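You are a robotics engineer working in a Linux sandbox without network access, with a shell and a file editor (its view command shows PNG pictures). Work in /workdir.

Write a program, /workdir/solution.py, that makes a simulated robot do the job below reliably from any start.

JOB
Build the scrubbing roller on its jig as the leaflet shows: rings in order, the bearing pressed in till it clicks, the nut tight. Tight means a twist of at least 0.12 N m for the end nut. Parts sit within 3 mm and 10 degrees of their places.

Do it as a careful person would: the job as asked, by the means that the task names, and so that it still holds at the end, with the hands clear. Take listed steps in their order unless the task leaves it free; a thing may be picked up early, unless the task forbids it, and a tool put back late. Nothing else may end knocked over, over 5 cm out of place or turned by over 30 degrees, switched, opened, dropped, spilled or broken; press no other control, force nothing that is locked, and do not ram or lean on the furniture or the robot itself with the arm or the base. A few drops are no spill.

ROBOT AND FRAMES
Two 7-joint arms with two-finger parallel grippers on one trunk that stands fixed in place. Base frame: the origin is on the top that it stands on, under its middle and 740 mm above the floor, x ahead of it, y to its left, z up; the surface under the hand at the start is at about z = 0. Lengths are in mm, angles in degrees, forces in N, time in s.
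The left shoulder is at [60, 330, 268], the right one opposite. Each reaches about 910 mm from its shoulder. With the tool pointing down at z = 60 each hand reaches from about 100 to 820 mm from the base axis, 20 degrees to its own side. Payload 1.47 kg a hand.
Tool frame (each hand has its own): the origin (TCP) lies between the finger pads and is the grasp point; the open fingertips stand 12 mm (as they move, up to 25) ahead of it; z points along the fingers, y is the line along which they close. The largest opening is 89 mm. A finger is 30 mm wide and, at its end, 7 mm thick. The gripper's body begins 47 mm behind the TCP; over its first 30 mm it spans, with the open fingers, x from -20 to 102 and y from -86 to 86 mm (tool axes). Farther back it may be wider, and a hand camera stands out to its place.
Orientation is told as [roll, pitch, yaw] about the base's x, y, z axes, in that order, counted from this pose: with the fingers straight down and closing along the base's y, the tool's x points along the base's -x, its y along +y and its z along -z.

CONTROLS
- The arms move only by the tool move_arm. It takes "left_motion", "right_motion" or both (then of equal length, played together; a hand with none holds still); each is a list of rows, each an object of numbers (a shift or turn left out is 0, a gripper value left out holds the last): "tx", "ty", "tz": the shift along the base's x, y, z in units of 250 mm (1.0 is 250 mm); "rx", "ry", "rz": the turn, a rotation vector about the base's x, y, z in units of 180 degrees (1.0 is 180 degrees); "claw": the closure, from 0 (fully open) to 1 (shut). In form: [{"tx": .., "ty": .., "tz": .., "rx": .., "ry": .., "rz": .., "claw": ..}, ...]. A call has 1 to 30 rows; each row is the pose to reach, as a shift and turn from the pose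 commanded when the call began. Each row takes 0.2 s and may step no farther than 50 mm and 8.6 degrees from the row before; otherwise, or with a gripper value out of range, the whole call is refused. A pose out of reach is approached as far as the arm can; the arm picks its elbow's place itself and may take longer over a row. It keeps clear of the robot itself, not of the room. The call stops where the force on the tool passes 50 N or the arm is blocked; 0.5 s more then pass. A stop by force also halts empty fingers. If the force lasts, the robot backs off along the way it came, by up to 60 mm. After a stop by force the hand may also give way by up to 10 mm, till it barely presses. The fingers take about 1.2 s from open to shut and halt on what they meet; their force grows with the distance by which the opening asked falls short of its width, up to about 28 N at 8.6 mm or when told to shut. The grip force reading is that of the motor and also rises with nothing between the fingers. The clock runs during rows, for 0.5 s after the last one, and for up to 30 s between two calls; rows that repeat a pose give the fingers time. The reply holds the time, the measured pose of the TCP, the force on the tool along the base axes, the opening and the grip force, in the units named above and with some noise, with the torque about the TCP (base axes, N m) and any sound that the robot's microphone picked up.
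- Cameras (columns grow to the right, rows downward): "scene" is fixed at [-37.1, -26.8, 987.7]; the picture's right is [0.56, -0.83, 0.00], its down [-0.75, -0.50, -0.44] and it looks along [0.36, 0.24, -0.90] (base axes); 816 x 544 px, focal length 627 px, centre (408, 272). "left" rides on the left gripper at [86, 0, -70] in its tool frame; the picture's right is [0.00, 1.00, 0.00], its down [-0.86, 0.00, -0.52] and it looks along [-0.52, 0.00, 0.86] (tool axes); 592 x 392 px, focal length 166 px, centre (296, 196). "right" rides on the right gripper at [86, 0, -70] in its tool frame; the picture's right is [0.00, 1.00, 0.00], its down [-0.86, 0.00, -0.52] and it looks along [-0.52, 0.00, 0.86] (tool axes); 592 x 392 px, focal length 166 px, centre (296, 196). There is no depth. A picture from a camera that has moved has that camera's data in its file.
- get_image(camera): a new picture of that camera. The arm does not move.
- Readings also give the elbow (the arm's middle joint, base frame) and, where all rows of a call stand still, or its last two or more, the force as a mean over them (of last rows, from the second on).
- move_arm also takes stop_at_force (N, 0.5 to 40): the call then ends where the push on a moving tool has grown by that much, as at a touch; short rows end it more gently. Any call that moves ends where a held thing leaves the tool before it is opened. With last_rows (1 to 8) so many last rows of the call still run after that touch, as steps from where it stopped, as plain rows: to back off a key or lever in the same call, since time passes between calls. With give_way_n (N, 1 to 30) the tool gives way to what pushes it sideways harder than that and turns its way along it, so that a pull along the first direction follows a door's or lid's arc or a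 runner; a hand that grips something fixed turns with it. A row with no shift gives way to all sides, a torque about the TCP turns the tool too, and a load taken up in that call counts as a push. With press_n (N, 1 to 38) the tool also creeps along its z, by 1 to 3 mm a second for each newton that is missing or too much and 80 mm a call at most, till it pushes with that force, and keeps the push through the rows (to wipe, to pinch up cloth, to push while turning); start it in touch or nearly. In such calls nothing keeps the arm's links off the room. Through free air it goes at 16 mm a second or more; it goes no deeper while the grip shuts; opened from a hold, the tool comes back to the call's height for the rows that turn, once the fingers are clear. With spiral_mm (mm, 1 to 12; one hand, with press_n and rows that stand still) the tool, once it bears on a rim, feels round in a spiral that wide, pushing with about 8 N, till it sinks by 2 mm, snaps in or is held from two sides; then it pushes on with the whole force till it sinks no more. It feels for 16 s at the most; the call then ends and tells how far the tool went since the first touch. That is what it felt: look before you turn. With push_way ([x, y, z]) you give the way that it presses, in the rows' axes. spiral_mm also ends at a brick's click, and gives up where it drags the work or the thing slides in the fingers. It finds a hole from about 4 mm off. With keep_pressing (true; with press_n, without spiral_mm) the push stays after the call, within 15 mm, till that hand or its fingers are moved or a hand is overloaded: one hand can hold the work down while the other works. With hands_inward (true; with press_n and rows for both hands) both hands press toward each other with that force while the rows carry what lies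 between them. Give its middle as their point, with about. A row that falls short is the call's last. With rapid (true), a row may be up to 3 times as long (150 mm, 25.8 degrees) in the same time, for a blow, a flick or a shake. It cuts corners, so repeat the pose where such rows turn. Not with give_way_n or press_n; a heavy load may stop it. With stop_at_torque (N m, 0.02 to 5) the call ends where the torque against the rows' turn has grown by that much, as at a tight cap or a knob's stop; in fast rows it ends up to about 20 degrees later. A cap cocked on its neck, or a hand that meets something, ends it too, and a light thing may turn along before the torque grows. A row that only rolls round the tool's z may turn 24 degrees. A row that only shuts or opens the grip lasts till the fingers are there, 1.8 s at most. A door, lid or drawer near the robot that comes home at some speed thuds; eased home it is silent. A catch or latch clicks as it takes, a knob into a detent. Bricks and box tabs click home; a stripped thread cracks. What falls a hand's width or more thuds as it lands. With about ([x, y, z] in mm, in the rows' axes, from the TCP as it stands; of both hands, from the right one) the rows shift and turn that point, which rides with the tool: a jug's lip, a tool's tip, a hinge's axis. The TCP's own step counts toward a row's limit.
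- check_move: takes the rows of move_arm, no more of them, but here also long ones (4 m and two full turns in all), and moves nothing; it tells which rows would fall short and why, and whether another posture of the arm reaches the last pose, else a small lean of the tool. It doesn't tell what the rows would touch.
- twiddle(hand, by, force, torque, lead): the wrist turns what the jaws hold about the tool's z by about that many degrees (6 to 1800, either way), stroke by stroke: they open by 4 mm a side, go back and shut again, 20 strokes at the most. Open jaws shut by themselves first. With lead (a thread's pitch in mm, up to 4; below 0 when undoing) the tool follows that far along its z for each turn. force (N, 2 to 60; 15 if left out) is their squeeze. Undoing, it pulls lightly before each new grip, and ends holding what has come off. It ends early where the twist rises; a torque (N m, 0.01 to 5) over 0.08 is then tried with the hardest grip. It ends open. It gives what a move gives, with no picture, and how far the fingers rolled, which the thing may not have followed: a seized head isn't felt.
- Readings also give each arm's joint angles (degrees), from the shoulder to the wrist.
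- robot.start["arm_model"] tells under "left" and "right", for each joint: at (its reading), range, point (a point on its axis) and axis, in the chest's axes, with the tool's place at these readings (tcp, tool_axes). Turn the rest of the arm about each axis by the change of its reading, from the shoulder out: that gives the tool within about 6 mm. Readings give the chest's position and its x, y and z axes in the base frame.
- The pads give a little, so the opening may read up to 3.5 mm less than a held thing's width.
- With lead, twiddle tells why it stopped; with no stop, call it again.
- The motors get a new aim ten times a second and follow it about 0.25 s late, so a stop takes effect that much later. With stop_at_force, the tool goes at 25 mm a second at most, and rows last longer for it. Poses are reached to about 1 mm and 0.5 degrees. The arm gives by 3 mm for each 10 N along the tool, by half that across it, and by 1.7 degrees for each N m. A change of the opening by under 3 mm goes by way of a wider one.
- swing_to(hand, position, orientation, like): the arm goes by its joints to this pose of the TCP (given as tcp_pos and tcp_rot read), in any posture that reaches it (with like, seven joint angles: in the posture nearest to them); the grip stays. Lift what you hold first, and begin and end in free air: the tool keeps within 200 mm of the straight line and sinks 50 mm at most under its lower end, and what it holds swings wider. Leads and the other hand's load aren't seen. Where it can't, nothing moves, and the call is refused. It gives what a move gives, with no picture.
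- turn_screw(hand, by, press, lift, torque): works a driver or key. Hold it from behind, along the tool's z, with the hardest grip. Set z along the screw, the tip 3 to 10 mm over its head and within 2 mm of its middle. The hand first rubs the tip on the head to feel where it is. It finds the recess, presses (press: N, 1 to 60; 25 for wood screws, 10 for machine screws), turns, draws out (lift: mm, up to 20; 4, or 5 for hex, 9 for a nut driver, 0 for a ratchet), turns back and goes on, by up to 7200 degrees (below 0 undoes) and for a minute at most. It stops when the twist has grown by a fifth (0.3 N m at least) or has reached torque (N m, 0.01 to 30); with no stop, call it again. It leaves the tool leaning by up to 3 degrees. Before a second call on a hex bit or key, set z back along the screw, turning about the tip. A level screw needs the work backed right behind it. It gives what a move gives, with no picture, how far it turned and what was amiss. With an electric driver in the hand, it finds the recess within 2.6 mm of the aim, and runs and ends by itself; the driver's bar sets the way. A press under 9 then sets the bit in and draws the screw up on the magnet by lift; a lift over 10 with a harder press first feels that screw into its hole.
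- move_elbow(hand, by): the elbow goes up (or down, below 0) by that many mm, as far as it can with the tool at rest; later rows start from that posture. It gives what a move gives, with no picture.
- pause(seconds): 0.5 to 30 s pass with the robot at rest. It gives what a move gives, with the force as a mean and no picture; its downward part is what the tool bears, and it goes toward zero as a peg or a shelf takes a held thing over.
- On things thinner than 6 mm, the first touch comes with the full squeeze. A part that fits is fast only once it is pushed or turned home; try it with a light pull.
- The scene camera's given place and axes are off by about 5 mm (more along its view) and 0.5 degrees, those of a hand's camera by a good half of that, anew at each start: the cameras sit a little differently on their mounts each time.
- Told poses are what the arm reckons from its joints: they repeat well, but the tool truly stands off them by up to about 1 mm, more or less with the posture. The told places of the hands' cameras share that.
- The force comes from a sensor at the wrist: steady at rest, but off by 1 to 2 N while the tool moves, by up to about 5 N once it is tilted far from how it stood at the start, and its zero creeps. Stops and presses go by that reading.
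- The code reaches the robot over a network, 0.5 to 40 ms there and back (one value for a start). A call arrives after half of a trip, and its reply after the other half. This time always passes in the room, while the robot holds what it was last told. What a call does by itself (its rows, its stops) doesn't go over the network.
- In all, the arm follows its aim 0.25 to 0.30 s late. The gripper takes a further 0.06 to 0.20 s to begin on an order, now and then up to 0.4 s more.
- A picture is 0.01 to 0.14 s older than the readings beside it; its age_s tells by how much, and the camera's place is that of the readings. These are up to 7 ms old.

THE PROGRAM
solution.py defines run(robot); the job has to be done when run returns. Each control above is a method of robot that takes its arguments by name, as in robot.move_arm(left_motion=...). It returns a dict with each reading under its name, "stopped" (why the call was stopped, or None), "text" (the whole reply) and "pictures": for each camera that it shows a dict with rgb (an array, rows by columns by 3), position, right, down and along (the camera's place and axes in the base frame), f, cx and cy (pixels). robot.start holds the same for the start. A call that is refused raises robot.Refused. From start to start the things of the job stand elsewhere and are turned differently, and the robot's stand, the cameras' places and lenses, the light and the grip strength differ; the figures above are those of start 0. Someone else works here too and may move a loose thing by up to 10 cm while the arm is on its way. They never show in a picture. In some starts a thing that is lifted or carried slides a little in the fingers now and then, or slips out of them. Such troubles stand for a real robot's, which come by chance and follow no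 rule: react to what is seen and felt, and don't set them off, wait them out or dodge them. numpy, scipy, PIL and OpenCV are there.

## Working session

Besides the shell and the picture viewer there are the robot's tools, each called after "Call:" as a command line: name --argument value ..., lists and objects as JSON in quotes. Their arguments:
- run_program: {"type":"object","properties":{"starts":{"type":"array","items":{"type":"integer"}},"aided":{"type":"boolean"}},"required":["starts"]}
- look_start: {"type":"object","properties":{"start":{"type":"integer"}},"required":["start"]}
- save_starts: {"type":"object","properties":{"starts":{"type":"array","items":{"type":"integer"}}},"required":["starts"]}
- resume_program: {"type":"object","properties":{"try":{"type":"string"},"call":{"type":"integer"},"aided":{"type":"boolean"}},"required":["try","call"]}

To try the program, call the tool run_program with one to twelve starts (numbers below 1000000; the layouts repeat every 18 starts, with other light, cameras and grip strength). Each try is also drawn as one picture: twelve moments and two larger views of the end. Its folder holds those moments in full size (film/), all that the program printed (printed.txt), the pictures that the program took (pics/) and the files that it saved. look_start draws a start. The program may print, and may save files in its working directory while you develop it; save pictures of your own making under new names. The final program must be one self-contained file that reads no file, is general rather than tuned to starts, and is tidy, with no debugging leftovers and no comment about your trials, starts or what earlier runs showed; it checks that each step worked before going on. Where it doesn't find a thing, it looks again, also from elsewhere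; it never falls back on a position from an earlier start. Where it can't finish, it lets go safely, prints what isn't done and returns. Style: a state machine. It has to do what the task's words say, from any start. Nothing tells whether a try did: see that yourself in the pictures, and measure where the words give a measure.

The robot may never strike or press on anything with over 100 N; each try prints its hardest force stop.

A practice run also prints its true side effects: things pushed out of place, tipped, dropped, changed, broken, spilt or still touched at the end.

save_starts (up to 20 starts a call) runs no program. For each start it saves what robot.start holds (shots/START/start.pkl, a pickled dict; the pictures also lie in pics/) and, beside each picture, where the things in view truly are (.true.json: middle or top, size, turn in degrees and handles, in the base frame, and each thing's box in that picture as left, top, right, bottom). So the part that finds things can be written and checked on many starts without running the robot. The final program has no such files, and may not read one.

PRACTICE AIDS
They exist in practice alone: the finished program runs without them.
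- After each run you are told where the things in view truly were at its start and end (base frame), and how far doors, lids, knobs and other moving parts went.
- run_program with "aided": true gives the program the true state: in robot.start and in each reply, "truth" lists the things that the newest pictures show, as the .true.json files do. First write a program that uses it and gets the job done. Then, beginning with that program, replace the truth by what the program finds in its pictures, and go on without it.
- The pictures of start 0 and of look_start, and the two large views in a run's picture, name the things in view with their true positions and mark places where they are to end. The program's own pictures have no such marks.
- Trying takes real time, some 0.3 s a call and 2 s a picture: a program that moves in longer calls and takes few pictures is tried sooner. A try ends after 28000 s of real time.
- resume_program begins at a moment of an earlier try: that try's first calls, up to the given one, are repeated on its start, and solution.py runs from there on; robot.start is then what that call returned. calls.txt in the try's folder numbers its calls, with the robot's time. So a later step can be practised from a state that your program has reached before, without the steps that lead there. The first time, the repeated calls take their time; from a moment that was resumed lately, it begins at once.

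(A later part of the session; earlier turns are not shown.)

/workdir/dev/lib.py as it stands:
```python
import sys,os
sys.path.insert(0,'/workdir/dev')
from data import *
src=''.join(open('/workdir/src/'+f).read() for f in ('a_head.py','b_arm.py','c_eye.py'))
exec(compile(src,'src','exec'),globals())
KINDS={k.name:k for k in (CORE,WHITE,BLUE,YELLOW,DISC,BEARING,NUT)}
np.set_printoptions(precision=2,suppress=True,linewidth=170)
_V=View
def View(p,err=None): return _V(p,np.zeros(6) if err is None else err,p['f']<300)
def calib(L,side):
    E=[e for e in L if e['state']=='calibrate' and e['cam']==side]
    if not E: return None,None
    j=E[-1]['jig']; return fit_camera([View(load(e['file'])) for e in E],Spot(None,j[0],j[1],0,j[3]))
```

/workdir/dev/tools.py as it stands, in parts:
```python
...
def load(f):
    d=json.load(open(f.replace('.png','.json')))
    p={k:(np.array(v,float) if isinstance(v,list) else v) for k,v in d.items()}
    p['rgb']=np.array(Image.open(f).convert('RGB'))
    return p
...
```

```bash
cd /workdir && sed -n 1,420p src/d_job.py
```

```text
# ---------------------------------------------------------------- the job

def misses(spacing):
    """Offsets at which to try a fit: the middle, then two circles round it."""
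    return [np.zeros(2), *(spacing * heading(angle) for angle in range(0, 360, 60)),
            *(1.8 * spacing * heading(angle) for angle in range(30, 390, 60))]


def leeway(kind):
    """How far from its seat a picture may show a part that sits on it."""
    return 6.0 if kind in (CORE, *RINGS) else 3.0


class Job:
    """The state machine. Each state is a method that returns the next state."""

    def __init__(self, robot):
        self.robot = robot
        self.arms = [Arm(robot, "left"), Arm(robot, "right")]
        self.overview = None  # the fixed camera's first picture
        self.scene_error = np.zeros(6)
        self.jig = None
        self.pegs = {}        # the jig's place as each arm's own camera and joints have it
        self.walls = None
        self.spots = []       # loose parts
        self.begin(0)

    def begin(self, step):
        self.step = step
        self.tries = self.states = 0
        self.target = self.grasp = self.held = self.axis = None
        self.picked = False
        self.bad_grasps, self.bad_spots = [], []
        for arm in self.arms:
            arm.sounds.clear()

    @property
    def kind(self):
        return STEPS[self.step][0]

    @property
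    def seat(self):
        return STEPS[self.step][1]

    @property
    def peg(self):
        return self.pegs[self.arm.side]

    def run(self):
        state = self.survey
        while state:
            self.states += 1
            try:
                state = state()
            except (Setback, self.robot.Refused) as trouble:
                print(f"Setback: {trouble}.")
                self.tries += 1
                state = self.recover
            if state and (self.tries >= MAX_TRIES or self.states >= MAX_STATES):
                state = self.give_up()

    # ---- what is where

    def use(self, arm):
        """Makes this the working arm and gets the other out of its way."""
        for other in self.arms:
            if other is not arm:
                other.park()
        self.arm = arm

    def views(self):
        """Pictures of the work: from the fixed camera, then from the hands at several places."""
        for arm in self.arms:
            arm.park()
        yield View(self.robot.get_image(camera="scene")["pictures"]["scene"], self.scene_error, on_hand=False)
        for arm in sorted(self.arms, key=lambda arm: arm is not self.arm):
            self.use(arm)
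            for distance, azimuth in LOOKOUTS:
                arm.go(arm.polar(distance, azimuth * arm.sign, 300))
                yield arm.look()

    def chart(self):
        self.walls = Walls(self.overview, self.jig)
        self.spots = find_parts(self.overview, self.jig, self.seat)

    def note(self, view):
        """Enters the loose parts that a picture shows, and strikes out those that are gone."""
        seen = find_parts(view, self.jig, self.seat)
        self.spots = seen + [old for old in self.spots if not shows_bare_mat(view, old)
                             and all(math.dist(old.xy, new.xy) > 30 for new in seen)]
        return seen

    def forget(self, spot):
        self.spots = [other for other in self.spots if math.dist(other.xy, spot.xy) > 25]

    def doubts(self, spot):
        """How often a closer look has failed to confirm a part at this place."""
        return sum(math.dist(bad.xy, spot.xy) < 20 for bad in self.bad_spots)

    def candidates(self):
        """The loose parts of the kind that is next, the most promising first."""
        return sorted((spot for spot in self.spots if spot.kind is self.kind),
                      key=lambda spot: (self.doubts(spot), math.dist(spot.xy, self.jig.xy)))

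    def posts(self, but=None):
        """The obstacles as upright cylinders."""
        posts = [(0, 0, 48, 135), (-35, 0, 20, 999)]  # the camera mast
        posts += [(*arm.shoulder, 66, 999) for arm in self.arms]
        posts += [(*(self.jig.xy + 45 * heading(self.jig.angle + corner)), 20, PLATE_TOP)
                  for corner in range(45, 360, 90)]
        posts += [(*lug, 12, PLATE_TOP) for lug in lugs(self.jig)]
        posts += [(*self.jig.xy, 48, PLATE_TOP), (*self.jig.xy, 9, PEG_TOP)]
        if self.step:
            posts += [(*self.jig.xy, 29, self.seat), (*self.jig.xy, 14, SHAFT_TIP)]
        for spot in self.spots:
            if but is None or math.dist(spot.xy, but.xy) > 25:
                posts.append((*spot.xy, spot.kind.radius, min(spot.kind.height, GEAR_HEIGHT)))
                posts.append((*spot.xy, 9, spot.kind.height))
        return posts

    def room(self, pose, gap, but=None):
        return clearance(pose.xyz + hand_points(gap) @ pose.axes.T, self.posts(but), self.walls)

    def serves_jig(self, arm):
        return not overreach(arm, Pose(*self.jig.xy, TRAVEL_Z, 0))

    def plan_grasp(self, spot):
        """Picks the arm and the pose that take a part with the most room, upright if that will do."""
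        options = []
        leans = (0,) if spot.kind is CORE else (0, 14, -14, 22, -22, 30, -30)
        for arm, twist, lean in itertools.product(self.arms, range(-150, 151, 15), leans):
            pose = grasp_pose(spot, arm.azimuth(spot.xy) - 180 + twist, lean)
            if overreach(arm, pose) > 40 or (spot.kind is CORE and abs(twist) > 105):
                continue
            cost = (3 * max(22 - self.room(pose, open_gap(spot.kind), spot), 0)
                    + 3 * overreach(arm, pose) + 0.03 * abs(twist) + 0.02 * arm.distance(spot.xy)
                    + (30 + abs(lean)) * bool(lean) + 40 * (not self.serves_jig(arm))
                    + 6 * (arm is not self.arm))
            cost += sum(80 for side, bad in self.bad_grasps if side == arm.side and bad.lean == lean
                        and math.dist(bad.xy, pose.xy) < 25 and abs(bad.yaw - pose.yaw) < 35)
            options.append((cost, arm, pose))
        for _, arm, pose in sorted(options, key=lambda option: option[0])[:60]:
            self.use(arm)
            if arm.can(pose.at(z=TRAVEL_Z), pose.raised(60), pose):
                return pose
        self.bad_spots.append(spot)
        raise Setback(f"no hand reaches the {spot.kind.name}")

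    def plan_put_down(self):
        """A clear place on the mat from which an upright hand can bring the held part to the jig, and the pose there."""
        arm, kind, lean = self.arm, self.kind, self.grasp.lean

        def handy(xy):
            return (math.hypot(*xy) > 200 and math.dist(xy, self.jig.xy) > 165 and arm.distance(xy) < 620
                    and all(other.distance(xy) > 240 for other in self.arms)
                    and any(self.serves_jig(other) and other.distance(xy) < 620 for other in self.arms))

        def cost(xy):
            room = clearance(np.array([[*xy, 0.0]]), self.posts(), self.walls)
            return 10 * max(kind.radius + 55 - room, 0) + math.dist(xy, arm.pose.xy)

        places = level_grid((140, self.jig.x + 110), (self.jig.y - 400, self.jig.y + 401), 20, 0).reshape(-1, 3)
        for xy in sorted(filter(handy, places[:, :2]), key=cost)[:20]:
            spot = Spot(kind, *xy)
            poses = [grasp_pose(spot, arm.azimuth(xy) - 180 + twist, lean) for twist in range(-150, 151, 15)]
            pose = max(poses, key=lambda pose: min(self.room(pose, open_gap(kind)), 20)
                       - overreach(arm, pose) - 0.02 * abs(pose.yaw - arm.pose.yaw))
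            if arm.can(pose.at(z=TRAVEL_Z), pose):
                return spot, pose
        raise Setback(f"there is no room to put the {kind.name} down")

    # ---- states: getting ready

    def survey(self):
        for view in self.views():
            if not view.on_hand:
                self.overview = view
            self.jig = find_jig(view)
            if self.jig:
                self.chart()
                return self.find
        raise Setback("the jig is not to be seen")

    def calibrate(self):
        """Looks at the jig from several sides, which fixes both its place and the camera's."""
        arm, gap = self.arm, 60.0
        arm.grip(gap)
        views = []
        for twists in (range(-150, -89, 15), range(-30, 31, 15), range(90, 151, 15)):
            ahead = arm.azimuth(self.jig.xy) - 180
            pose = max((Pose(*self.jig.xy, 75.0, ahead + twist) for twist in twists),
                       key=lambda pose: min(self.room(pose, gap), 40) - 0.01 * abs(pose.yaw - ahead - twists[2]))
            arm.go(pose.at(z=TRAVEL_Z))
            views.append(arm.look())
            if len(views) == 1 and not self.pegs:
                self.align_overview(find_jig(views[0]))
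            self.note(views[-1])
            if self.room(pose, gap) > 15:
                if arm.feel(pose, step=10, force=6):
                    views.append(arm.look())
                arm.rise()
        arm.camera_error, self.jig = fit_camera(views, self.jig)
        self.pegs[arm.side] = self.jig
        return self.find

    def align_overview(self, jig):
        """Shifts the fixed camera so that it has the jig where a hand's camera has it."""
        if jig and math.dist(jig.xy, self.jig.xy) < 50:
            self.scene_error[:3] += np.append(jig.xy - self.jig.xy, 0) @ self.overview.told_axes
            self.overview.mend(self.scene_error)
            self.jig = jig
            self.chart()

    def find(self):
        spots = self.candidates()
        if not spots or self.doubts(spots[0]):
            return self.search
        return self.choose

    def search(self):
        for view in self.views():
            if any(spot.kind is self.kind and not self.doubts(spot) for spot in self.note(view)):
                break
        if not self.candidates():
            raise Setback(f"no {self.kind.name} is to be seen")
        return self.choose

    def choose(self):
        for arm in sorted(self.arms, key=lambda arm: arm.distance(self.jig.xy)):
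            if self.serves_jig(arm) and arm.side not in self.pegs:
                self.use(arm)
                return self.calibrate
        self.target = self.candidates()[0]
        return self.approach

    # ---- states: taking a part

    def approach(self):
        planned = self.target
        self.grasp = self.plan_grasp(planned)
        arm = self.arm
        arm.grip(open_gap(self.kind))
        arm.go(self.grasp.at(z=TRAVEL_Z))
        self.forget(planned)
        seen = [spot for spot in self.note(arm.look()) if spot.kind is self.kind]
        self.target = min(seen, key=lambda spot: math.dist(spot.xy, planned.xy), default=None)
        if self.target is None or math.dist(self.target.xy, planned.xy) > 40:
            self.bad_spots.append(planned)
            raise Setback(f"the {self.kind.name} is no longer where it was")
        if math.dist(self.target.xy, planned.xy) > 9:
            return self.approach
        return self.grope if self.doubts(self.target) else self.close_in

    def move_in(self, height):
        """Brings the open hand in line with the target, then to this height over the grasp."""
        arm = self.arm
        self.grasp = grasp_pose(self.target, self.grasp.yaw, self.grasp.lean)
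        goal = self.grasp.raised(height)
        off = math.dist(goal.xy, arm.pose.xy) > 3 or abs(goal.yaw - arm.pose.yaw) > 3
        if (off and not arm.feel(goal.at(z=arm.pose.z))) or not arm.feel(goal, step=10, force=5):
            self.bad_grasps.append((arm.side, self.grasp))
            raise Setback(f"the hand met something on its way to the {self.kind.name}")

    def look_closely(self):
        """Measures the target; tells whether the hand is in line with it."""
        spot = measure_part(self.arm.look(), self.target, reach=14)
        if spot is None:
            self.bad_spots.append(self.target)
            raise Setback(f"the {self.kind.name} is not under the hand")
        shift = math.dist(spot.xy, self.target.xy)
        turn = wrap(spot.angle - self.grasp.yaw, 60) if spot.kind is CORE else 0.0  # the jaws take its flats
        self.target, self.grasp = spot, self.grasp.at(yaw=self.grasp.yaw + turn)
        return shift < 3 and abs(turn) < 3

    def close_in(self):
        """Comes down over the part, looking again before the last move and before the jaws shut."""
        self.move_in(70 if self.kind is CORE else 40 + 1.5 * max(self.grasp.lean, 0))
        self.look_closely()
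        for _ in range(3):
            self.move_in(0)
            if self.grasp.lean or self.look_closely():
                break
        return self.take

    def grope(self):
        """Takes a part that does not lie flat on the mat by feel, to lay it down properly."""
        arm = self.arm
        self.move_in(30)
        if not arm.feel(self.grasp):
            arm.feel(arm.pose.raised(2))
        self.shut(slack=6)
        return self.set_aside

    def shut(self, slack):
        arm, kind = self.arm, self.kind
        arm.grip(0.0)
        if abs(arm.gap - kind.width) > slack:
            raise Setback(f"the jaws did not close well on the {kind.name}")
        arm.load, self.picked = kind, True
        self.forget(self.target)

    def take(self):
        self.shut(slack=3.5)
        return self.set_aside if self.grasp.lean or self.arm.side not in self.pegs else self.carry

    def set_aside(self):
        """Puts the held part down in a clear place, to be taken afresh."""
        arm = self.arm
        arm.rise()
        spot, pose = self.plan_put_down()
        arm.go(pose.at(z=TRAVEL_Z))
        arm.feel(pose.raised(25), step=10)
        arm.feel(pose.raised(-3), step=3)
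        arm.release(open_gap(self.kind))
        self.picked = False
        arm.rise()
        self.spots.append(spot)
        self.target = spot
        return self.approach

    # ---- states: fitting a part

    def carry(self):
        arm, kind, peg = self.arm, self.kind, self.peg
        yaw = arm.azimuth(peg.xy) - 180
        if kind is NUT:
            yaw += 120  # leaves the wrist room to start the thread
        else:
            corner = 0.0 if kind is CORE else self.target.angle - arm.pose.yaw
            yaw += wrap(peg.angle + 30 - corner - yaw, 60)
        z, step = (CORE.hold + PEG_TOP + 15, 25) if kind is CORE else (TRAVEL_Z, 45)
        arm.go(arm.pose.at(z=z), step)
        arm.go(Pose(*peg.xy, z, yaw), step)
        return self.line_up

    def line_up(self):
        """Looks how the part sits in the hand and where the shaft's tip is."""
        arm, kind = self.arm, self.kind
        xyz, axes = arm.measured()
        view = arm.look()
        spot = measure_part(view, Spot(kind, *xyz[:2], xyz[2] - kind.hold), reach=9)
        if spot is None or math.dist(spot.xy, xyz[:2]) > (3 if kind is NUT else 4.5) + self.tries:
            raise Setback(f"the {kind.name} has shifted in the hand")
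        self.held = Spot(kind, *(axes[:2, :2].T @ (spot.xy - xyz[:2])), angle=spot.angle - arm.read("tcp_rot")[2])
        self.axis = find_tip(view, self.peg) if kind in (BEARING, NUT) else self.peg.xy
        if kind in RINGS:
            return self.fit_ring
        return {CORE: self.fit_core, DISC: self.fit_disc, BEARING: self.fit_bearing, NUT: self.start_nut}[kind]

    def aim_held(self, foot, yaw, miss=(0.0, 0.0)):
        """The pose that has the held part on the jig's axis with its foot at this height."""
        offset = Pose(0, 0, 0, yaw).axes[:2, :2] @ self.held.xy
        return Pose(*(self.axis + miss - offset), foot + self.kind.hold, yaw)

    @property
    def foot(self):
        return self.arm.pose.z - self.kind.hold

    def lower(self, entry, foot, yaw, spacing, step):
        """Lowers the held part over the shaft's tip, trying places round it if it lands on the rim."""
        arm = self.arm
        for miss in misses(spacing):
            arm.feel(self.aim_held(entry + 6, yaw, miss))
            arm.feel(self.aim_held(foot, yaw, miss), step)
            if self.foot < entry - 7:
                return
            arm.go(arm.pose.raised(8))
        raise Setback(f"the {self.kind.name} does not go over the shaft")

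    def turn_till_it_sinks(self):
        """Presses lightly and turns till the hexagons meet."""
        arm = self.arm
        top = arm.pose.z
        for _ in range(13):
            arm.press(4, by=6, stop_at_torque=0.12)
            if arm.pose.z < top - 2.5 or arm.reply["stopped"]:
                arm.press(4, by=-4)
                return
        raise Setback(f"the {self.kind.name} does not find the hexagon")

    def fit_core(self):
        arm = self.arm
        arm.feel(self.aim_held(PEG_TOP + 6, arm.pose.yaw))
        arm.feel(self.aim_held(self.seat - 8, arm.pose.yaw), step=3)
        if self.foot > self.seat + 8:
            self.turn_till_it_sinks()
            arm.feel(arm.pose.raised(-20), step=3)
        arm.release(open_gap(CORE))
        arm.rise()
        return self.check

    def fit_ring(self):
        arm, kind = self.arm, self.kind
        yaw = arm.pose.yaw + wrap(self.peg.angle + 30 - self.held.angle - arm.pose.yaw, 60)
        lowest = max(self.seat + 1, LOWEST_HOLD)
        self.lower(SHAFT_TIP, lowest, yaw, spacing=3.0, step=3)
        if self.foot > HEX_END - 8:
            self.turn_till_it_sinks()
            arm.feel(arm.pose.at(z=lowest + kind.hold))
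        arm.release(open_gap(kind))
        return self.check

    def fit_disc(self):
        arm = self.arm
        self.lower(SHAFT_TIP - 4, self.seat - 3, arm.pose.yaw, spacing=2.0, step=2)
        if self.foot > self.seat + 2:
            self.turn_till_it_sinks()
        arm.release(open_gap(DISC))
        return self.check

    def fit_bearing(self):
        arm = self.arm
        self.lower(SHAFT_TIP, self.seat, arm.pose.yaw, spacing=1.4, step=1.5)
        arm.release(open_gap(BEARING))
        return self.press_bearing

    def press_bearing(self):
        """Presses with the fingertips, one on each side of the shaft, ever harder till the click."""
        arm, gap = self.arm, 15.0
```

```bash
cd /workdir && sed -n '421,$p' src/d_job.py; cat src/z_dev.py; cat dev/ed.py; cat dev/brief.sh
```

```text
        above = Pose(*self.peg.xy, SHAFT_TIP + finger_reach(gap) + 3, arm.pose.yaw)
        arm.go(above)
        arm.grip(gap)
        arm.feel(above.raised(-20), step=2)
        for force in (10, 14, 19, 25, 32, None):
            if any("snap" in sound or "click" in sound for sound in arm.sounds):
                arm.go(arm.pose.raised(30))
                arm.grip(open_gap(BEARING))
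                return self.check
            if force:
                arm.press(force)
        raise Setback("the bearing did not click")

    def start_nut(self):
        arm = self.arm
        arm.feel(self.aim_held(SHAFT_TIP + 5, arm.pose.yaw))
        arm.feel(self.aim_held(SHAFT_TIP - 8, arm.pose.yaw), step=1.5)
        arm.load = None  # from here on it hangs on the thread and must not be lifted
        arm.press(3, by=-230, turn=8, stop_at_torque=0.1)
        return self.tighten

    def tighten(self):
        arm = self.arm
        for _ in range(4):
            arm.call(self.robot.twiddle, hand=arm.side, by=900, force=15, lead=NUT_PITCH, torque=NUT_TORQUE)
            arm.resync()
            if "torque asked for" in arm.reply["text"]:
                return self.check
            if "nothing" in arm.reply["text"]:
                break
        raise Setback("the nut did not come tight")

    def check(self):
        """Looks whether the part sits where it belongs."""
        arm, kind = self.arm, self.kind
        foot = height_on_jig(arm.look(), kind, self.peg, self.seat, least_match=0.2)
        if foot is None or abs(foot - self.seat) > leeway(kind):
            raise Setback(f"the {kind.name} does not sit in its place")
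        print(f"The {kind.name} is in place.")
        arm.rise()
        if self.step + 1 == len(STEPS):
            return self.finish
        self.begin(self.step + 1)
        return self.find

    # ---- states: trouble and the end

    def recover(self):
        arm = self.arm
        if arm.load:
            return self.set_aside
        arm.grip(open_gap(self.kind))
        arm.rise()
        if self.jig is None:
            return self.survey
        if self.picked and arm.side in self.pegs and math.dist(arm.pose.xy, self.jig.xy) < 120:
            return self.inspect
        self.picked = False
        self.note(arm.look())
        return self.find

    def inspect(self):
        """Finds out whether a part that left the hand near the jig is on it, and goes on from there."""
        arm, kind, peg = self.arm, self.kind, self.peg
        yaw = arm.azimuth(peg.xy) - 180 + (0, 60, -60)[self.tries % 3]
        arm.go(Pose(*peg.xy, TRAVEL_Z, yaw))
        view = arm.look()
        self.note(view)
        foot = height_on_jig(view, kind, peg, self.seat, least_match=0.42 if kind in (BEARING, NUT) else 0.3)
        if foot is None:
            self.picked = False
            return self.find
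        if kind is BEARING and foot < self.seat + 10:
            return self.press_bearing
        if kind is not NUT and (foot < self.seat + leeway(kind) or (kind in RINGS and foot < LOWEST_HOLD)):
            return self.check
        self.target = Spot(kind, *peg.xy, foot)
        self.grasp = grasp_pose(self.target, yaw, 0.0)
        self.move_in(0)
        return self.tighten if kind is NUT else self.take

    def finish(self):
        for arm in self.arms:
            arm.park()
        print("The roller is built: rings in order, bearing clicked in, nut tight.")

    def give_up(self):
        """Lays down what is held, takes the hands away and tells what is left to do."""
        arm = self.arm
        for action in (lambda: arm.load and self.set_aside(), lambda: arm.load or arm.grip(open_gap(self.kind)), arm.park):
            with contextlib.suppress(Setback, self.robot.Refused):
                action()
        print("Giving up. Not done:", ", ".join(kind.name for kind, _ in STEPS[self.step:]))


def run(robot):
    Job(robot).run()


# ---- development logging
import json as _json, time as _time
class _Spy:
    def __init__(s,robot): s.r=robot; s.start=robot.start; s.Refused=robot.Refused; s.log=[]; s.state=''; s.last=robot.start; s.job=None; s.t0=_time.time()
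    def __getattr__(s,n):
        f=getattr(s.r,n)
        def g(**k):
            if _time.time()-s.t0>LIMIT: raise RuntimeError('wall clock guard')
            r=f(**k)
            if n=='get_image':
                c=k['camera']
                j=s.job; a=j.arm
                e=dict(cam=c,state=s.state,step=j.step,truth=r.get('truth'),tcp=s.last.get(c+'_tcp_pos'),rot=s.last.get(c+'_tcp_rot'),gap=s.last.get(c+'_finger_gap'),load=a.load.name if a.load else None,t=s.last['time_s'],jig=None if j.jig is None else list(map(float,j.jig[1:])),target=None if j.target is None else list(map(float,j.target[1:])))
                s.log.append(e)
                x=''
                if a.load and r.get('truth'):
                    p,A=a.measured()
                    x=[(np.round(A.T@(np.array(t['centre'])-p),1).tolist(),t['tilt'],round(wrap(t['yaw']-e['rot'][2],60))) for t in r['truth'] if t['name']==a.load.name and math.dist(t['centre'],p)<90]
                print(f"    pic#{len(s.log)-1} {c}",x)
            elif n=='check_move':
                if 'fall short' in r['text']: print('    check:',r['text'][:260])
            else:
                s.last=r; side=k.get('hand') or ('left' if 'left_motion' in k else 'right' if 'right_motion' in k else s.job.arm.side)
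                ex=[l[:110] for l in r['text'].split('\n') if not l.startswith(('left','right','chest','time_s','stops so'))]
                o={a:b for a,b in k.items() if 'motion' not in a and a!='hand'}
                print(f"    {r['time_s']:.0f} {side[0]}",r[side+'_tcp_pos'],r[side+'_tcp_rot'],'F',r[side+'_ft_force'],'gap',r[side+'_finger_gap'],o or '',ex or '')
            return r
        return g
def run(robot):
    spy=_Spy(robot); job=spy.job=Job(spy); t0=_time.time()
    for name in [n for n in vars(Job) if n in STATES]:
        def w(name=name,f=getattr(job,name)):
            if name=='find' and job.step and job.states==0+1 and EXTRA:
                spy.state='inspect'; job.step-=1; job.arm.look(); job.step+=1
            spy.state=name; print(f"[{job.step}] {name}", job.kind.name if name=='find' else '', np.round(job.target[1:],1).tolist() if name in('approach','take') and job.target else np.round([*job.held[1:],*job.axis],1).tolist() if name.startswith(('fit','start')) else '', f'(real {_time.time()-t0:.0f}s)' if name in('check','finish') else ''); return f()
        setattr(job,name,w)
    try: job.run()
    finally: _json.dump(spy.log,open('log.json','w'))
LIMIT=1300; EXTRA=True
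STATES='choose grope survey calibrate find search approach close_in take set_aside carry line_up fit_core fit_ring fit_disc fit_bearing press_bearing start_nut tighten check recover finish regrip inspect let_go'.split()
class F:
    def __init__(s,n): s.n='/workdir/src/'+n+'.py'; s.s=open(s.n).read()
    def __enter__(s): return s
    def __exit__(s,t,*a):
        if t is None: open(s.n,'w').write(s.s)
    def rep(s,a,b):
        assert s.s.count(a)==1,(s.s.count(a),a)
        s.s=s.s.replace(a,b)
    def cut(s,a,b,new):
        i=s.s.index(a); j=s.s.index(b,i); s.s=s.s[:i]+new+s.s[j:]
#!/bin/sh
# brief.sh run : the notable lines of a dev log
grep -n -E "^Setback|^Giv|Error|Trace|search|set_aside|grope|inspect|recover|left the tool|fit_|start_nut|press_n|check: |pic#.*\[\(|check  |snap|crack|twist" $1/printed.txt | cut -c1-${2:-170} | sed 's/the force on the tool changed.*//'
```

```bash
cd /workdir && ls runs | tail -8; ls dev; sed -n 1,60p dev/ev_height.py; tail -60 runs/019_start29/printed.txt | cut -c1-220
```

```text
014_start3
015_start7
016_start0
016_start3
018_start7
019_start18
019_start21
019_start29
base.py
brief.sh
data.py
e1.py
e10.py
e2.py
e3.py
e4.py
e5.py
e6.py
e7.py
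e8.py
e9.py
ed.py
ev_coarse.py
ev_find.py
ev_height.py
ev_measure.py
lay.py
lib.py
m0.py
mont.py
tools.py
why.py
x.py
import sys,collections; sys.path.insert(0,'dev')
from lib import *
for run in sys.argv[1:]:
    L=entries(run); cal={s:calib(L,s) for s in ('left','right')}
    for e in L:
        if e['state'] not in('check','inspect') or e['cam']=='scene': continue
        err,peg=cal[e['cam']]; v=View(load(e['file']),err); out=''
        for st in (e['step'],e['step']+1):
            if st>11: continue
            kind,seat=STEPS[st]; H,M=jig_matches(v,kind,peg,seat); i=M.argmax()
            m2=M[np.abs(H-H[i])>7].max(); m3=M[H>seat-9].max()
            out+=f"  {kind.name[:8]:8s} d {H[i]-seat:6.1f} m {M[i]:.2f} 2nd {m2:.2f} above {m3:.2f} |"
        print(run[5:],e['step'],e['state'],e['cam'][0],round(e['tcp'][2]),out)
    671 r [422.7, -408.1, 25.7] [0.2, -0.2, 152.9] F [-0.3, 0.6, 0.0] gap 48.3 {'stop_at_force': 5} 
    pic#135 right 
[10] take  [423.3, -408.2, 0.0, 0.0] 
    673 r [422.8, -408.0, 25.9] [0.2, -0.1, 152.9] F [-0.4, 0.2, 0.0] gap 25.2  
[10] carry   
    674 r [423.4, -407.9, 258.1] [0.2, -0.1, 152.9] F [-0.4, 0.1, 0.1] gap 25.2  
    676 r [348.5, -300.6, 258.4] [-0.1, 0.0, -176.9] F [-0.1, 0.1, 0.0] gap 25.2  
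[10] line_up   
    pic#136 right [([1.5, -0.5, 21.4], 0, 15)]
[10] fit_bearing  [0.2, 0.0, 0.0, 176.9, 348.0, -300.5] 
    678 r [347.9, -300.9, 234.3] [-0.2, -0.1, -177.0] F [-0.2, 0.6, -0.1] gap 25.2 {'stop_at_force': 4.0} 
    681 r [348.0, -300.5, 218.1] [-0.2, 0.0, -177.0] F [0.1, 0.4, -0.1] gap 25.2 {'stop_at_force': 4.0} ['stopped in row 14 (right hand): the force on the tool changed by as much as was asked; the commanded pose now ']
    682 r [347.9, -300.5, 218.0] [-0.2, 0.0, -177.0] F [-0.1, 0.5, -0.3] gap 48.3  
[10] press_bearing   
    683 r [348.7, -300.7, 230.8] [0.3, 0.2, -177.0] F [-0.4, 0.3, -0.3] gap 48.3  
    684 r [348.8, -300.4, 229.8] [0.3, 0.2, -177.0] F [-0.4, 0.3, -0.2] gap 15.0  
    686 r [349.0, -300.3, 218.7] [0.3, 0.2, -177.0] F [-0.5, 0.4, 1.0] gap 15.0 {'stop_at_force': 4.0} ['stopped in row 8 (right hand): the force on the tool changed by as much as was asked; the commanded pose now l']
    687 r [349.5, -300.5, 218.4] [-0.2, 0.1, -177.0] F [-1.3, 0.3, 5.5] gap 15.0 {'press_n': 10} ['heard: snap']
    688 r [348.3, -301.0, 245.5] [-0.2, 0.0, -177.0] F [-0.1, 0.8, 0.1] gap 15.0  
    688 r [349.9, -300.1, 247.9] [0.3, 0.2, -177.0] F [0.0, 0.4, 0.1] gap 15.0  
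    690 r [349.9, -300.1, 248.0] [0.3, 0.2, -177.1] F [-0.4, 0.3, 0.1] gap 48.3  
[10] check   (real 535s)
    pic#137 right 
The roller bearing is in place.
    691 r [349.9, -300.2, 257.6] [-0.1, 0.1, -177.1] F [-0.3, -0.1, 0.4] gap 48.3  
    pic#138 right 
[11] find end nut  
[11] choose   
[11] approach  [297.5, -383.2, 0.0, 0.0] 
    692 r [349.9, -300.1, 257.4] [-0.2, 0.0, -177.0] F [-0.2, 0.6, 0.1] gap 48.3  
    695 r [297.8, -383.1, 257.4] [0.2, 0.0, 62.4] F [-0.2, 0.3, 0.2] gap 48.3  
    pic#139 right 
[11] close_in   
    696 r [302.3, -383.3, 258.3] [0.2, 0.1, 62.6] F [-0.1, 0.3, -0.1] gap 48.3 {'stop_at_force': 4.0} 
    705 r [302.7, -382.9, 66.0] [0.2, 0.1, 62.6] F [-0.2, 0.5, -0.2] gap 48.3 {'stop_at_force': 5} 
    pic#140 right 
    707 r [305.2, -382.1, 26.6] [0.2, 0.1, 62.6] F [0.1, 0.2, 0.2] gap 48.3 {'stop_at_force': 5} 
    pic#141 right 
[11] take  [304.9, -381.6, 0.0, 0.0] 
    708 r [305.3, -382.2, 26.4] [0.0, -0.2, 62.6] F [-0.2, 0.6, 0.1] gap 27.6  
[11] carry   
    710 r [304.9, -382.8, 257.5] [0.0, -0.2, 62.6] F [-0.1, 0.2, 0.0] gap 27.6  
    716 r [346.3, -309.5, 257.8] [-0.1, -0.2, -77.8] F [-0.4, 0.3, -0.3] gap 27.6  
    718 r [349.1, -300.5, 258.0] [-0.1, -0.3, -54.2] F [0.3, 0.2, 0.0] gap 27.6  
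[11] line_up   
    pic#142 right [([-0.2, -0.3, 19.0], 1, 23)]
[11] start_nut  [-0.5, -1.1, 0.0, 54.2, 349.2, -299.1] 
    719 r [349.7, -298.3, 232.8] [-0.2, -0.2, -54.3] F [-0.1, 0.5, -0.3] gap 27.6 {'stop_at_force': 4.0} 
    721 r [350.0, -298.3, 227.8] [-0.2, -0.2, -54.3] F [-0.6, -0.3, 0.1] gap 27.3 {'stop_at_force': 4.0} ['stopped in row 7 (right hand): the force on the tool changed by as much as was asked; the commanded pose now l']
    728 r [350.1, -297.9, 227.2] [-0.2, 0.0, 75.6] F [0.1, -0.8, 2.7] gap 27.3 {'press_n': 3, 'stop_at_torque': 0.1} 
[11] tighten   
    791 r [350.7, -298.6, 225.2] [-0.3, -0.9, 75.3] F [-0.8, 0.1, -0.1] gap 41.6 {'by': 900, 'force': 15, 'lead': 1.25, 'torque': 0.2} ['fingers rolled: 900.0', 'strokes: 7']
    862 r [350.8, -300.1, 223.2] [-0.8, 0.1, 77.4] F [-0.6, 0.3, 0.3] gap 41.6 {'by': 900, 'force': 15, 'lead': 1.25, 'torque': 0.2} ['fingers rolled: 867.0', 'strokes: 8', 'stopped: the twist at the wrist rose to the to
[11] check   (real 778s)
    pic#143 right 
The end nut is in place.
    863 r [350.7, -300.1, 258.9] [-0.2, 0.2, 77.4] F [-0.9, 0.3, 0.0] gap 41.6  
[11] finish   (real 779s)
    866 r [171.9, -640.0, 329.9] [0.0, 0.0, 110.0] F [-0.6, 0.8, 0.6] gap 41.6  
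The roller is built: rings in order, bearing clicked in, nut tight.
```

```bash
cd /workdir && sh dev/brief.sh runs/019_start18 200 | head -120; ls runs/019_start18; cat runs/019_start18/*.txt | grep -i -E "side effect|truly" | head
```

```text
64:    pic#16 right [([-0.6, 0.2, 60.7], 0, 0)]
65:[0] fit_core  [2.6, 0.6, 0.0, 120.9, 350.8, 199.7] 
70:[0] check   (real 80s)
94:    pic#22 left [([0.2, -0.4, 14.6], 0, -8)]
95:[1] fit_ring  [-0.2, -1.0, 0.0, -130.7, 350.1, 200.6] 
99:[1] check   (real 101s)
124:    pic#28 right [([0.1, -0.2, 14.3], 0, 30)]
125:[2] fit_ring  [-0.4, 0.9, 0.0, 150.5, 350.8, 199.7] 
129:[2] check   (real 133s)
148:[3] set_aside   
170:    pic#36 left [([-0.6, -0.2, 14.1], 0, 18)]
171:[3] fit_ring  [-1.0, -1.5, 0.0, -102.6, 350.1, 200.6] 
175:[3] check   (real 184s)
197:    pic#42 left [([0.5, -0.4, 14.0], 0, 29)]
198:[4] fit_ring  [0.6, -1.0, 0.0, 208.0, 350.1, 200.6] 
202:[4] check   (real 214s)
219:[5] set_aside   
241:    pic#50 left [([-0.3, -0.3, 14.6], 0, 21)]
242:[5] fit_ring  [-0.7, -0.8, 0.0, -99.0, 350.1, 200.6] 
246:[5] check   (real 257s)
272:    pic#57 left [([0.7, 0.3, 13.9], 0, -6)]
273:[6] fit_ring  [0.3, -1.4, 0.0, -130.5, 350.1, 200.6] 
277:[6] check   (real 290s)
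299:    pic#63 left [([1.2, -0.3, 13.9], 0, -23)]
300:[7] fit_ring  [0.7, -1.1, 0.0, -142.8, 350.1, 200.6] 
304:[7] check   (real 316s)
327:[8] set_aside   
349:    pic#72 right [([-0.1, -0.5, 14.5], 0, 5)]
350:[8] fit_ring  [-0.9, 0.7, 0.0, 126.6, 350.8, 199.7] 
354:[8] check   (real 375s)
378:    pic#78 left [([-0.4, -0.3, 16.7], 0, 24)]
379:[9] fit_disc  [0.2, -1.0, 0.0, -179.8, 350.1, 200.6] 
383:[9] check   (real 408s)
394:Setback: the roller bearing is no longer where it was.
395:[10] recover   
404:Setback: the roller bearing is no longer where it was.
405:[10] recover   
425:    pic#88 left [([1.0, -0.5, 21.5], 0, -6)]
426:[10] fit_bearing  [-0.2, -1.2, 0.0, -141.5, 350.3, 201.0] 
433:    585 l [350.0, 200.2, 218.2] [-0.3, 0.0, 141.5] F [-0.3, 0.0, 0.2] gap 14.8 {'stop_at_force': 4.0} ['heard: snap', 'stopped in row 9 (left hand): 
436:[10] check   (real 444s)
460:    pic#94 left [([0.3, 0.3, 18.2], 0, 21)]
461:[11] start_nut  [0.6, 0.1, 0.0, 83.8, 349.1, 199.4] 
464:    622 l [349.3, 199.1, 226.4] [0.0, -0.2, 46.2] F [0.3, 0.5, 2.9] gap 27.2 {'press_n': 3, 'stop_at_torque': 0.1} 
467:    756 l [349.9, 200.0, 220.1] [0.2, -0.2, 52.4] F [0.1, 0.3, -0.2] gap 41.2 {'by': 900, 'force': 15, 'lead': 1.25, 'torque': 0.2} ['fingers rolled: 860.0', 'strokes: 8', 'stopped: the twist at t
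468:[11] check   (real 679s)
calls.txt
film
film.png
log.json
pics
printed.txt
solution.py
```

```bash
cd /workdir && cat > dev/angles.py <<'P'
import json,sys,math
for run in sys.argv[1:]:
    L=json.load(open(run+'/log.json'))
    es=[e for e in L if e['truth'] and e['state'] in('line_up','check') and e['step']==11]
    for e in es:
        T=e['truth']; j=e['jig']
        jig=[t for t in T if 'jig' in t['name']]
        on=sorted([t for t in T if math.dist(t['centre'][:2],j[:2])<8],key=lambda t:t['centre'][2])
        print(run,e['state'],'jig',round(j[3],1),[(t['name'][:4],round(t['centre'][2]),round((t['yaw']-j[3])%60-30,1)) for t in on])
P
python dev/angles.py runs/018_start7 runs/019_start*; grep -n -A12 "fit_disc" runs/019_start*/printed.txt runs/018_start7/printed.txt | cut -c1-230
```

```text
runs/018_start7 line_up jig 0.0 [('clim', 42, -0.0), ('blue', 59, 1.0), ('yell', 77, -0.0), ('blue', 95, 4.0), ('roll', 108, -0.0), ('blue', 113, -0.0), ('yell', 131, -1.0), ('blue', 149, 2.0), ('clim', 166, -0.0), ('end ', 182, -0.0), ('roll', 189, 14.0), ('end ', 239, -19.0)]
runs/018_start7 check jig 0.0 [('clim', 42, -3.0), ('blue', 59, -2.0), ('yell', 77, -2.0), ('blue', 95, 1.0), ('roll', 108, -3.0), ('blue', 113, -3.0), ('yell', 131, -4.0), ('blue', 149, -1.0), ('clim', 166, -3.0), ('end ', 182, -3.0), ('roll', 189, 11.0), ('end ', 202, 2.0)]
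runs/019_start18 line_up jig 0.1 [('clim', 42, -3.1), ('blue', 59, -3.1), ('yell', 77, 1.9), ('blue', 95, 0.9), ('roll', 108, -0.1), ('blue', 113, 0.9), ('yell', 131, 0.9), ('blue', 149, -1.1), ('clim', 166, -4.1), ('end ', 182, -5.1), ('roll', 189, -14.1), ('end ', 240, 26.9)]
runs/019_start18 check jig 0.1 [('clim', 42, -5.1), ('blue', 59, -5.1), ('yell', 77, -1.1), ('blue', 95, -2.1), ('roll', 108, -3.1), ('blue', 113, -2.1), ('yell', 131, -2.1), ('blue', 149, -3.1), ('clim', 166, -6.1), ('end ', 182, -6.1), ('roll', 189, -15.1), ('end ', 202, -11.1)]
runs/019_start21 line_up jig 0.3 [('clim', 42, -3.3), ('blue', 59, -0.3), ('yell', 77, -1.3), ('blue', 95, -1.3), ('roll', 108, -0.3), ('blue', 113, -1.3), ('yell', 131, -1.3), ('blue', 149, 0.7), ('clim', 166, -1.3), ('end ', 182, -6.3), ('roll', 189, -11.3), ('end ', 239, -0.3)]
runs/019_start21 check jig 0.3 [('clim', 42, -7.3), ('blue', 59, -4.3), ('yell', 77, -5.3), ('blue', 95, -5.3), ('roll', 108, -5.3), ('blue', 113, -5.3), ('yell', 131, -5.3), ('blue', 149, -5.3), ('clim', 166, -6.3), ('end ', 182, -4.3), ('roll', 189, -10.3), ('end ', 202, 18.7)]
runs/019_start29 line_up jig 0.2 [('clim', 42, 1.8), ('blue', 59, 0.8), ('yell', 77, -5.2), ('blue', 95, 0.8), ('roll', 108, -0.2), ('blue', 113, 1.8), ('yell', 131, -0.2), ('blue', 149, 0.8), ('clim', 166, -0.2), ('end ', 182, -3.2), ('roll', 189, -12.2), ('end ', 239, -1.2)]
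runs/019_start29 check jig 0.2 [('clim', 42, -1.2), ('blue', 59, -3.2), ('yell', 77, -8.2), ('blue', 95, -3.2), ('roll', 108, -3.2), ('blue', 113, -2.2), ('yell', 131, -4.2), ('blue', 149, -3.2), ('clim', 166, -3.2), ('end ', 182, -6.2), ('roll', 189, -15.2), ('end ', 202, 19.8)]
runs/019_start18/printed.txt:379:[9] fit_disc  [0.2, -1.0, 0.0, -179.8, 350.1, 200.6] 
runs/019_start18/printed.txt-380-    539 l [350.5, 199.7, 228.2] [-0.1, 0.1, 179.9] F [0.0, 0.0, -0.3] gap 44.8 {'stop_at_force': 4.0} 
runs/019_start18/printed.txt-381-    543 l [350.7, 199.4, 199.1] [-0.1, 0.1, 179.9] F [-0.2, 0.2, 0.6] gap 44.8 {'stop_at_force': 4.0} ['stopped in row 17 (left hand): the force on the tool changed by as much as was asked; the com
runs/019_start18/printed.txt-382-    544 l [350.7, 199.5, 199.0] [-0.1, 0.1, 179.9] F [-0.1, 0.2, -0.1] gap 65.5  
runs/019_start18/printed.txt-383-[9] check   (real 408s)
runs/019_start18/printed.txt-384-    pic#79 left 
runs/019_start18/printed.txt-385-The end disc is in place.
runs/019_start18/printed.txt-386-    545 l [350.1, 199.8, 257.9] [-0.1, 0.2, 179.9] F [0.3, -0.1, 0.1] gap 65.5  
runs/019_start18/printed.txt-387-    pic#80 left 
runs/019_start18/printed.txt-388-[10] find roller bearing  
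runs/019_start18/printed.txt-389-[10] choose   
runs/019_start18/printed.txt-390-[10] approach  [315.0, 157.2, 0.0, 0.0] 
runs/019_start18/printed.txt-391-    547 l [350.1, 199.6, 257.8] [-0.1, 0.2, 179.9] F [-0.2, 0.0, 0.1] gap 47.5  
--
runs/019_start21/printed.txt:377:[9] fit_disc  [-0.2, -0.2, 0.0, 96.3, 299.8, 50.6] 
runs/019_start21/printed.txt-378-    524 r [300.3, 50.9, 228.1] [0.0, 0.1, -96.1] F [-0.1, 0.0, -0.1] gap 44.4 {'stop_at_force': 4.0} 
runs/019_start21/printed.txt-379-    528 r [300.1, 50.4, 203.6] [0.1, 0.1, -96.1] F [0.1, -0.6, 1.0] gap 44.4 {'stop_at_force': 4.0} ['stopped in row 15 (right hand): the force on the tool changed by as much as was asked; the comm
runs/019_start21/printed.txt-380-    529 r [300.5, 51.4, 203.2] [0.0, 0.2, -90.3] F [0.0, -1.0, 3.9] gap 44.4 {'press_n': 4, 'stop_at_torque': 0.12} 
runs/019_start21/printed.txt-381-    530 r [300.2, 51.5, 202.8] [-0.1, 0.2, -84.0] F [0.1, -0.9, 3.9] gap 44.4 {'press_n': 4, 'stop_at_torque': 0.12} 
runs/019_start21/printed.txt-382-    531 r [300.0, 50.3, 199.9] [0.0, 0.2, -78.2] F [0.2, -0.3, 0.0] gap 44.4 {'press_n': 4, 'stop_at_torque': 0.12} 
runs/019_start21/printed.txt-383-    532 r [300.6, 50.6, 198.6] [0.1, 0.3, -81.9] F [-0.4, -0.8, 3.6] gap 44.4 {'press_n': 4} 
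runs/019_start21/printed.txt-384-    534 r [299.7, 50.2, 196.7] [0.1, 0.3, -82.4] F [-0.1, 0.1, 0.3] gap 65.6  
runs/019_start21/printed.txt-385-[9] check   (real 406s)
runs/019_start21/printed.txt-386-    pic#81 right 
runs/019_start21/printed.txt-387-The end disc is in place.
runs/019_start21/printed.txt-388-    534 r [299.5, 49.8, 255.9] [-0.1, 0.0, -82.4] F [-0.2, 0.0, -0.1] gap 65.6  
runs/019_start21/printed.txt-389-    pic#82 right 
--
runs/019_start29/printed.txt:501:[9] fit_disc  [-1.7, 0.8, 0.0, -173.3, 348.8, -300.7] 
runs/019_start29/printed.txt-502-    623 r [350.4, -300.2, 228.2] [0.0, -0.1, 173.2] F [-0.2, 0.0, -0.1] gap 44.1 {'stop_at_force': 4.0} 
runs/019_start29/printed.txt-503-    627 r [350.8, -300.2, 202.2] [0.0, -0.1, 173.2] F [-0.7, 0.2, 0.8] gap 44.1 {'stop_at_force': 4.0} ['stopped in row 16 (right hand): the force on the tool changed by as much as was asked; the c
runs/019_start29/printed.txt-504-    628 r [350.5, -300.1, 198.3] [0.0, 0.0, 179.3] F [-0.7, 0.5, 1.2] gap 44.1 {'press_n': 4, 'stop_at_torque': 0.12} 
runs/019_start29/printed.txt-505-    629 r [351.4, -300.0, 198.7] [-0.1, 0.1, 175.1] F [-1.6, 0.2, 5.0] gap 44.1 {'press_n': 4} 
runs/019_start29/printed.txt-506-    631 r [351.2, -300.0, 198.7] [-0.1, 0.0, 175.1] F [-0.3, 0.4, -0.2] gap 66.5  
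runs/019_start29/printed.txt-507-[9] check   (real 487s)
runs/019_start29/printed.txt-508-    pic#123 right 
runs/019_start29/printed.txt-509-The end disc is in place.
runs/019_start29/printed.txt-510-    632 r [350.5, -300.3, 256.1] [-0.1, 0.2, 175.1] F [-0.2, 0.0, 0.3] gap 66.5  
runs/019_start29/printed.txt-511-    pic#124 right 
runs/019_start29/printed.txt-512-[10] find roller bearing  
runs/019_start29/printed.txt-513-[10] choose   
--
runs/018_start7/printed.txt:304:[9] fit_disc  [-0.9, -0.6, 0.0, -146.2, 350.2, 200.2] 
runs/018_start7/printed.txt-305-    424 l [350.9, 199.4, 228.4] [0.0, 0.2, 146.1] F [0.1, 0.0, -0.4] gap 44.1 {'stop_at_force': 4.0} 
runs/018_start7/printed.txt-306-    428 l [350.5, 199.0, 199.3] [0.0, 0.2, 146.1] F [0.5, 0.7, 0.3] gap 44.1 {'stop_at_force': 4.0} ['stopped in row 17 (left hand): the force on the tool changed by as much as was asked; the comman
runs/018_start7/printed.txt-307-    430 l [350.5, 199.0, 199.3] [0.0, 0.2, 146.1] F [0.2, 0.3, -0.4] gap 66.4  
runs/018_start7/printed.txt-308-[9] check   (real 439s)
runs/018_start7/printed.txt-309-    pic#62 left 
runs/018_start7/printed.txt-310-The end disc is in place.
runs/018_start7/printed.txt-311-    431 l [350.4, 199.2, 257.8] [0.0, 0.3, 146.1] F [0.0, 0.3, -0.4] gap 65.9  
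runs/018_start7/printed.txt-312-[10] find roller bearing  
runs/018_start7/printed.txt-313-[10] choose   
runs/018_start7/printed.txt-314-[10] approach  [357.5, 563.0, 0.0, 0.0] 
runs/018_start7/printed.txt-315-    432 l [350.5, 199.1, 257.8] [0.0, 0.3, 146.1] F [-0.1, 0.1, -0.2] gap 48.1  
runs/018_start7/printed.txt-316-    435 l [357.9, 563.2, 257.7] [0.0, -0.1, -141.6] F [0.1, 0.1, -0.4] gap 48.1  
```

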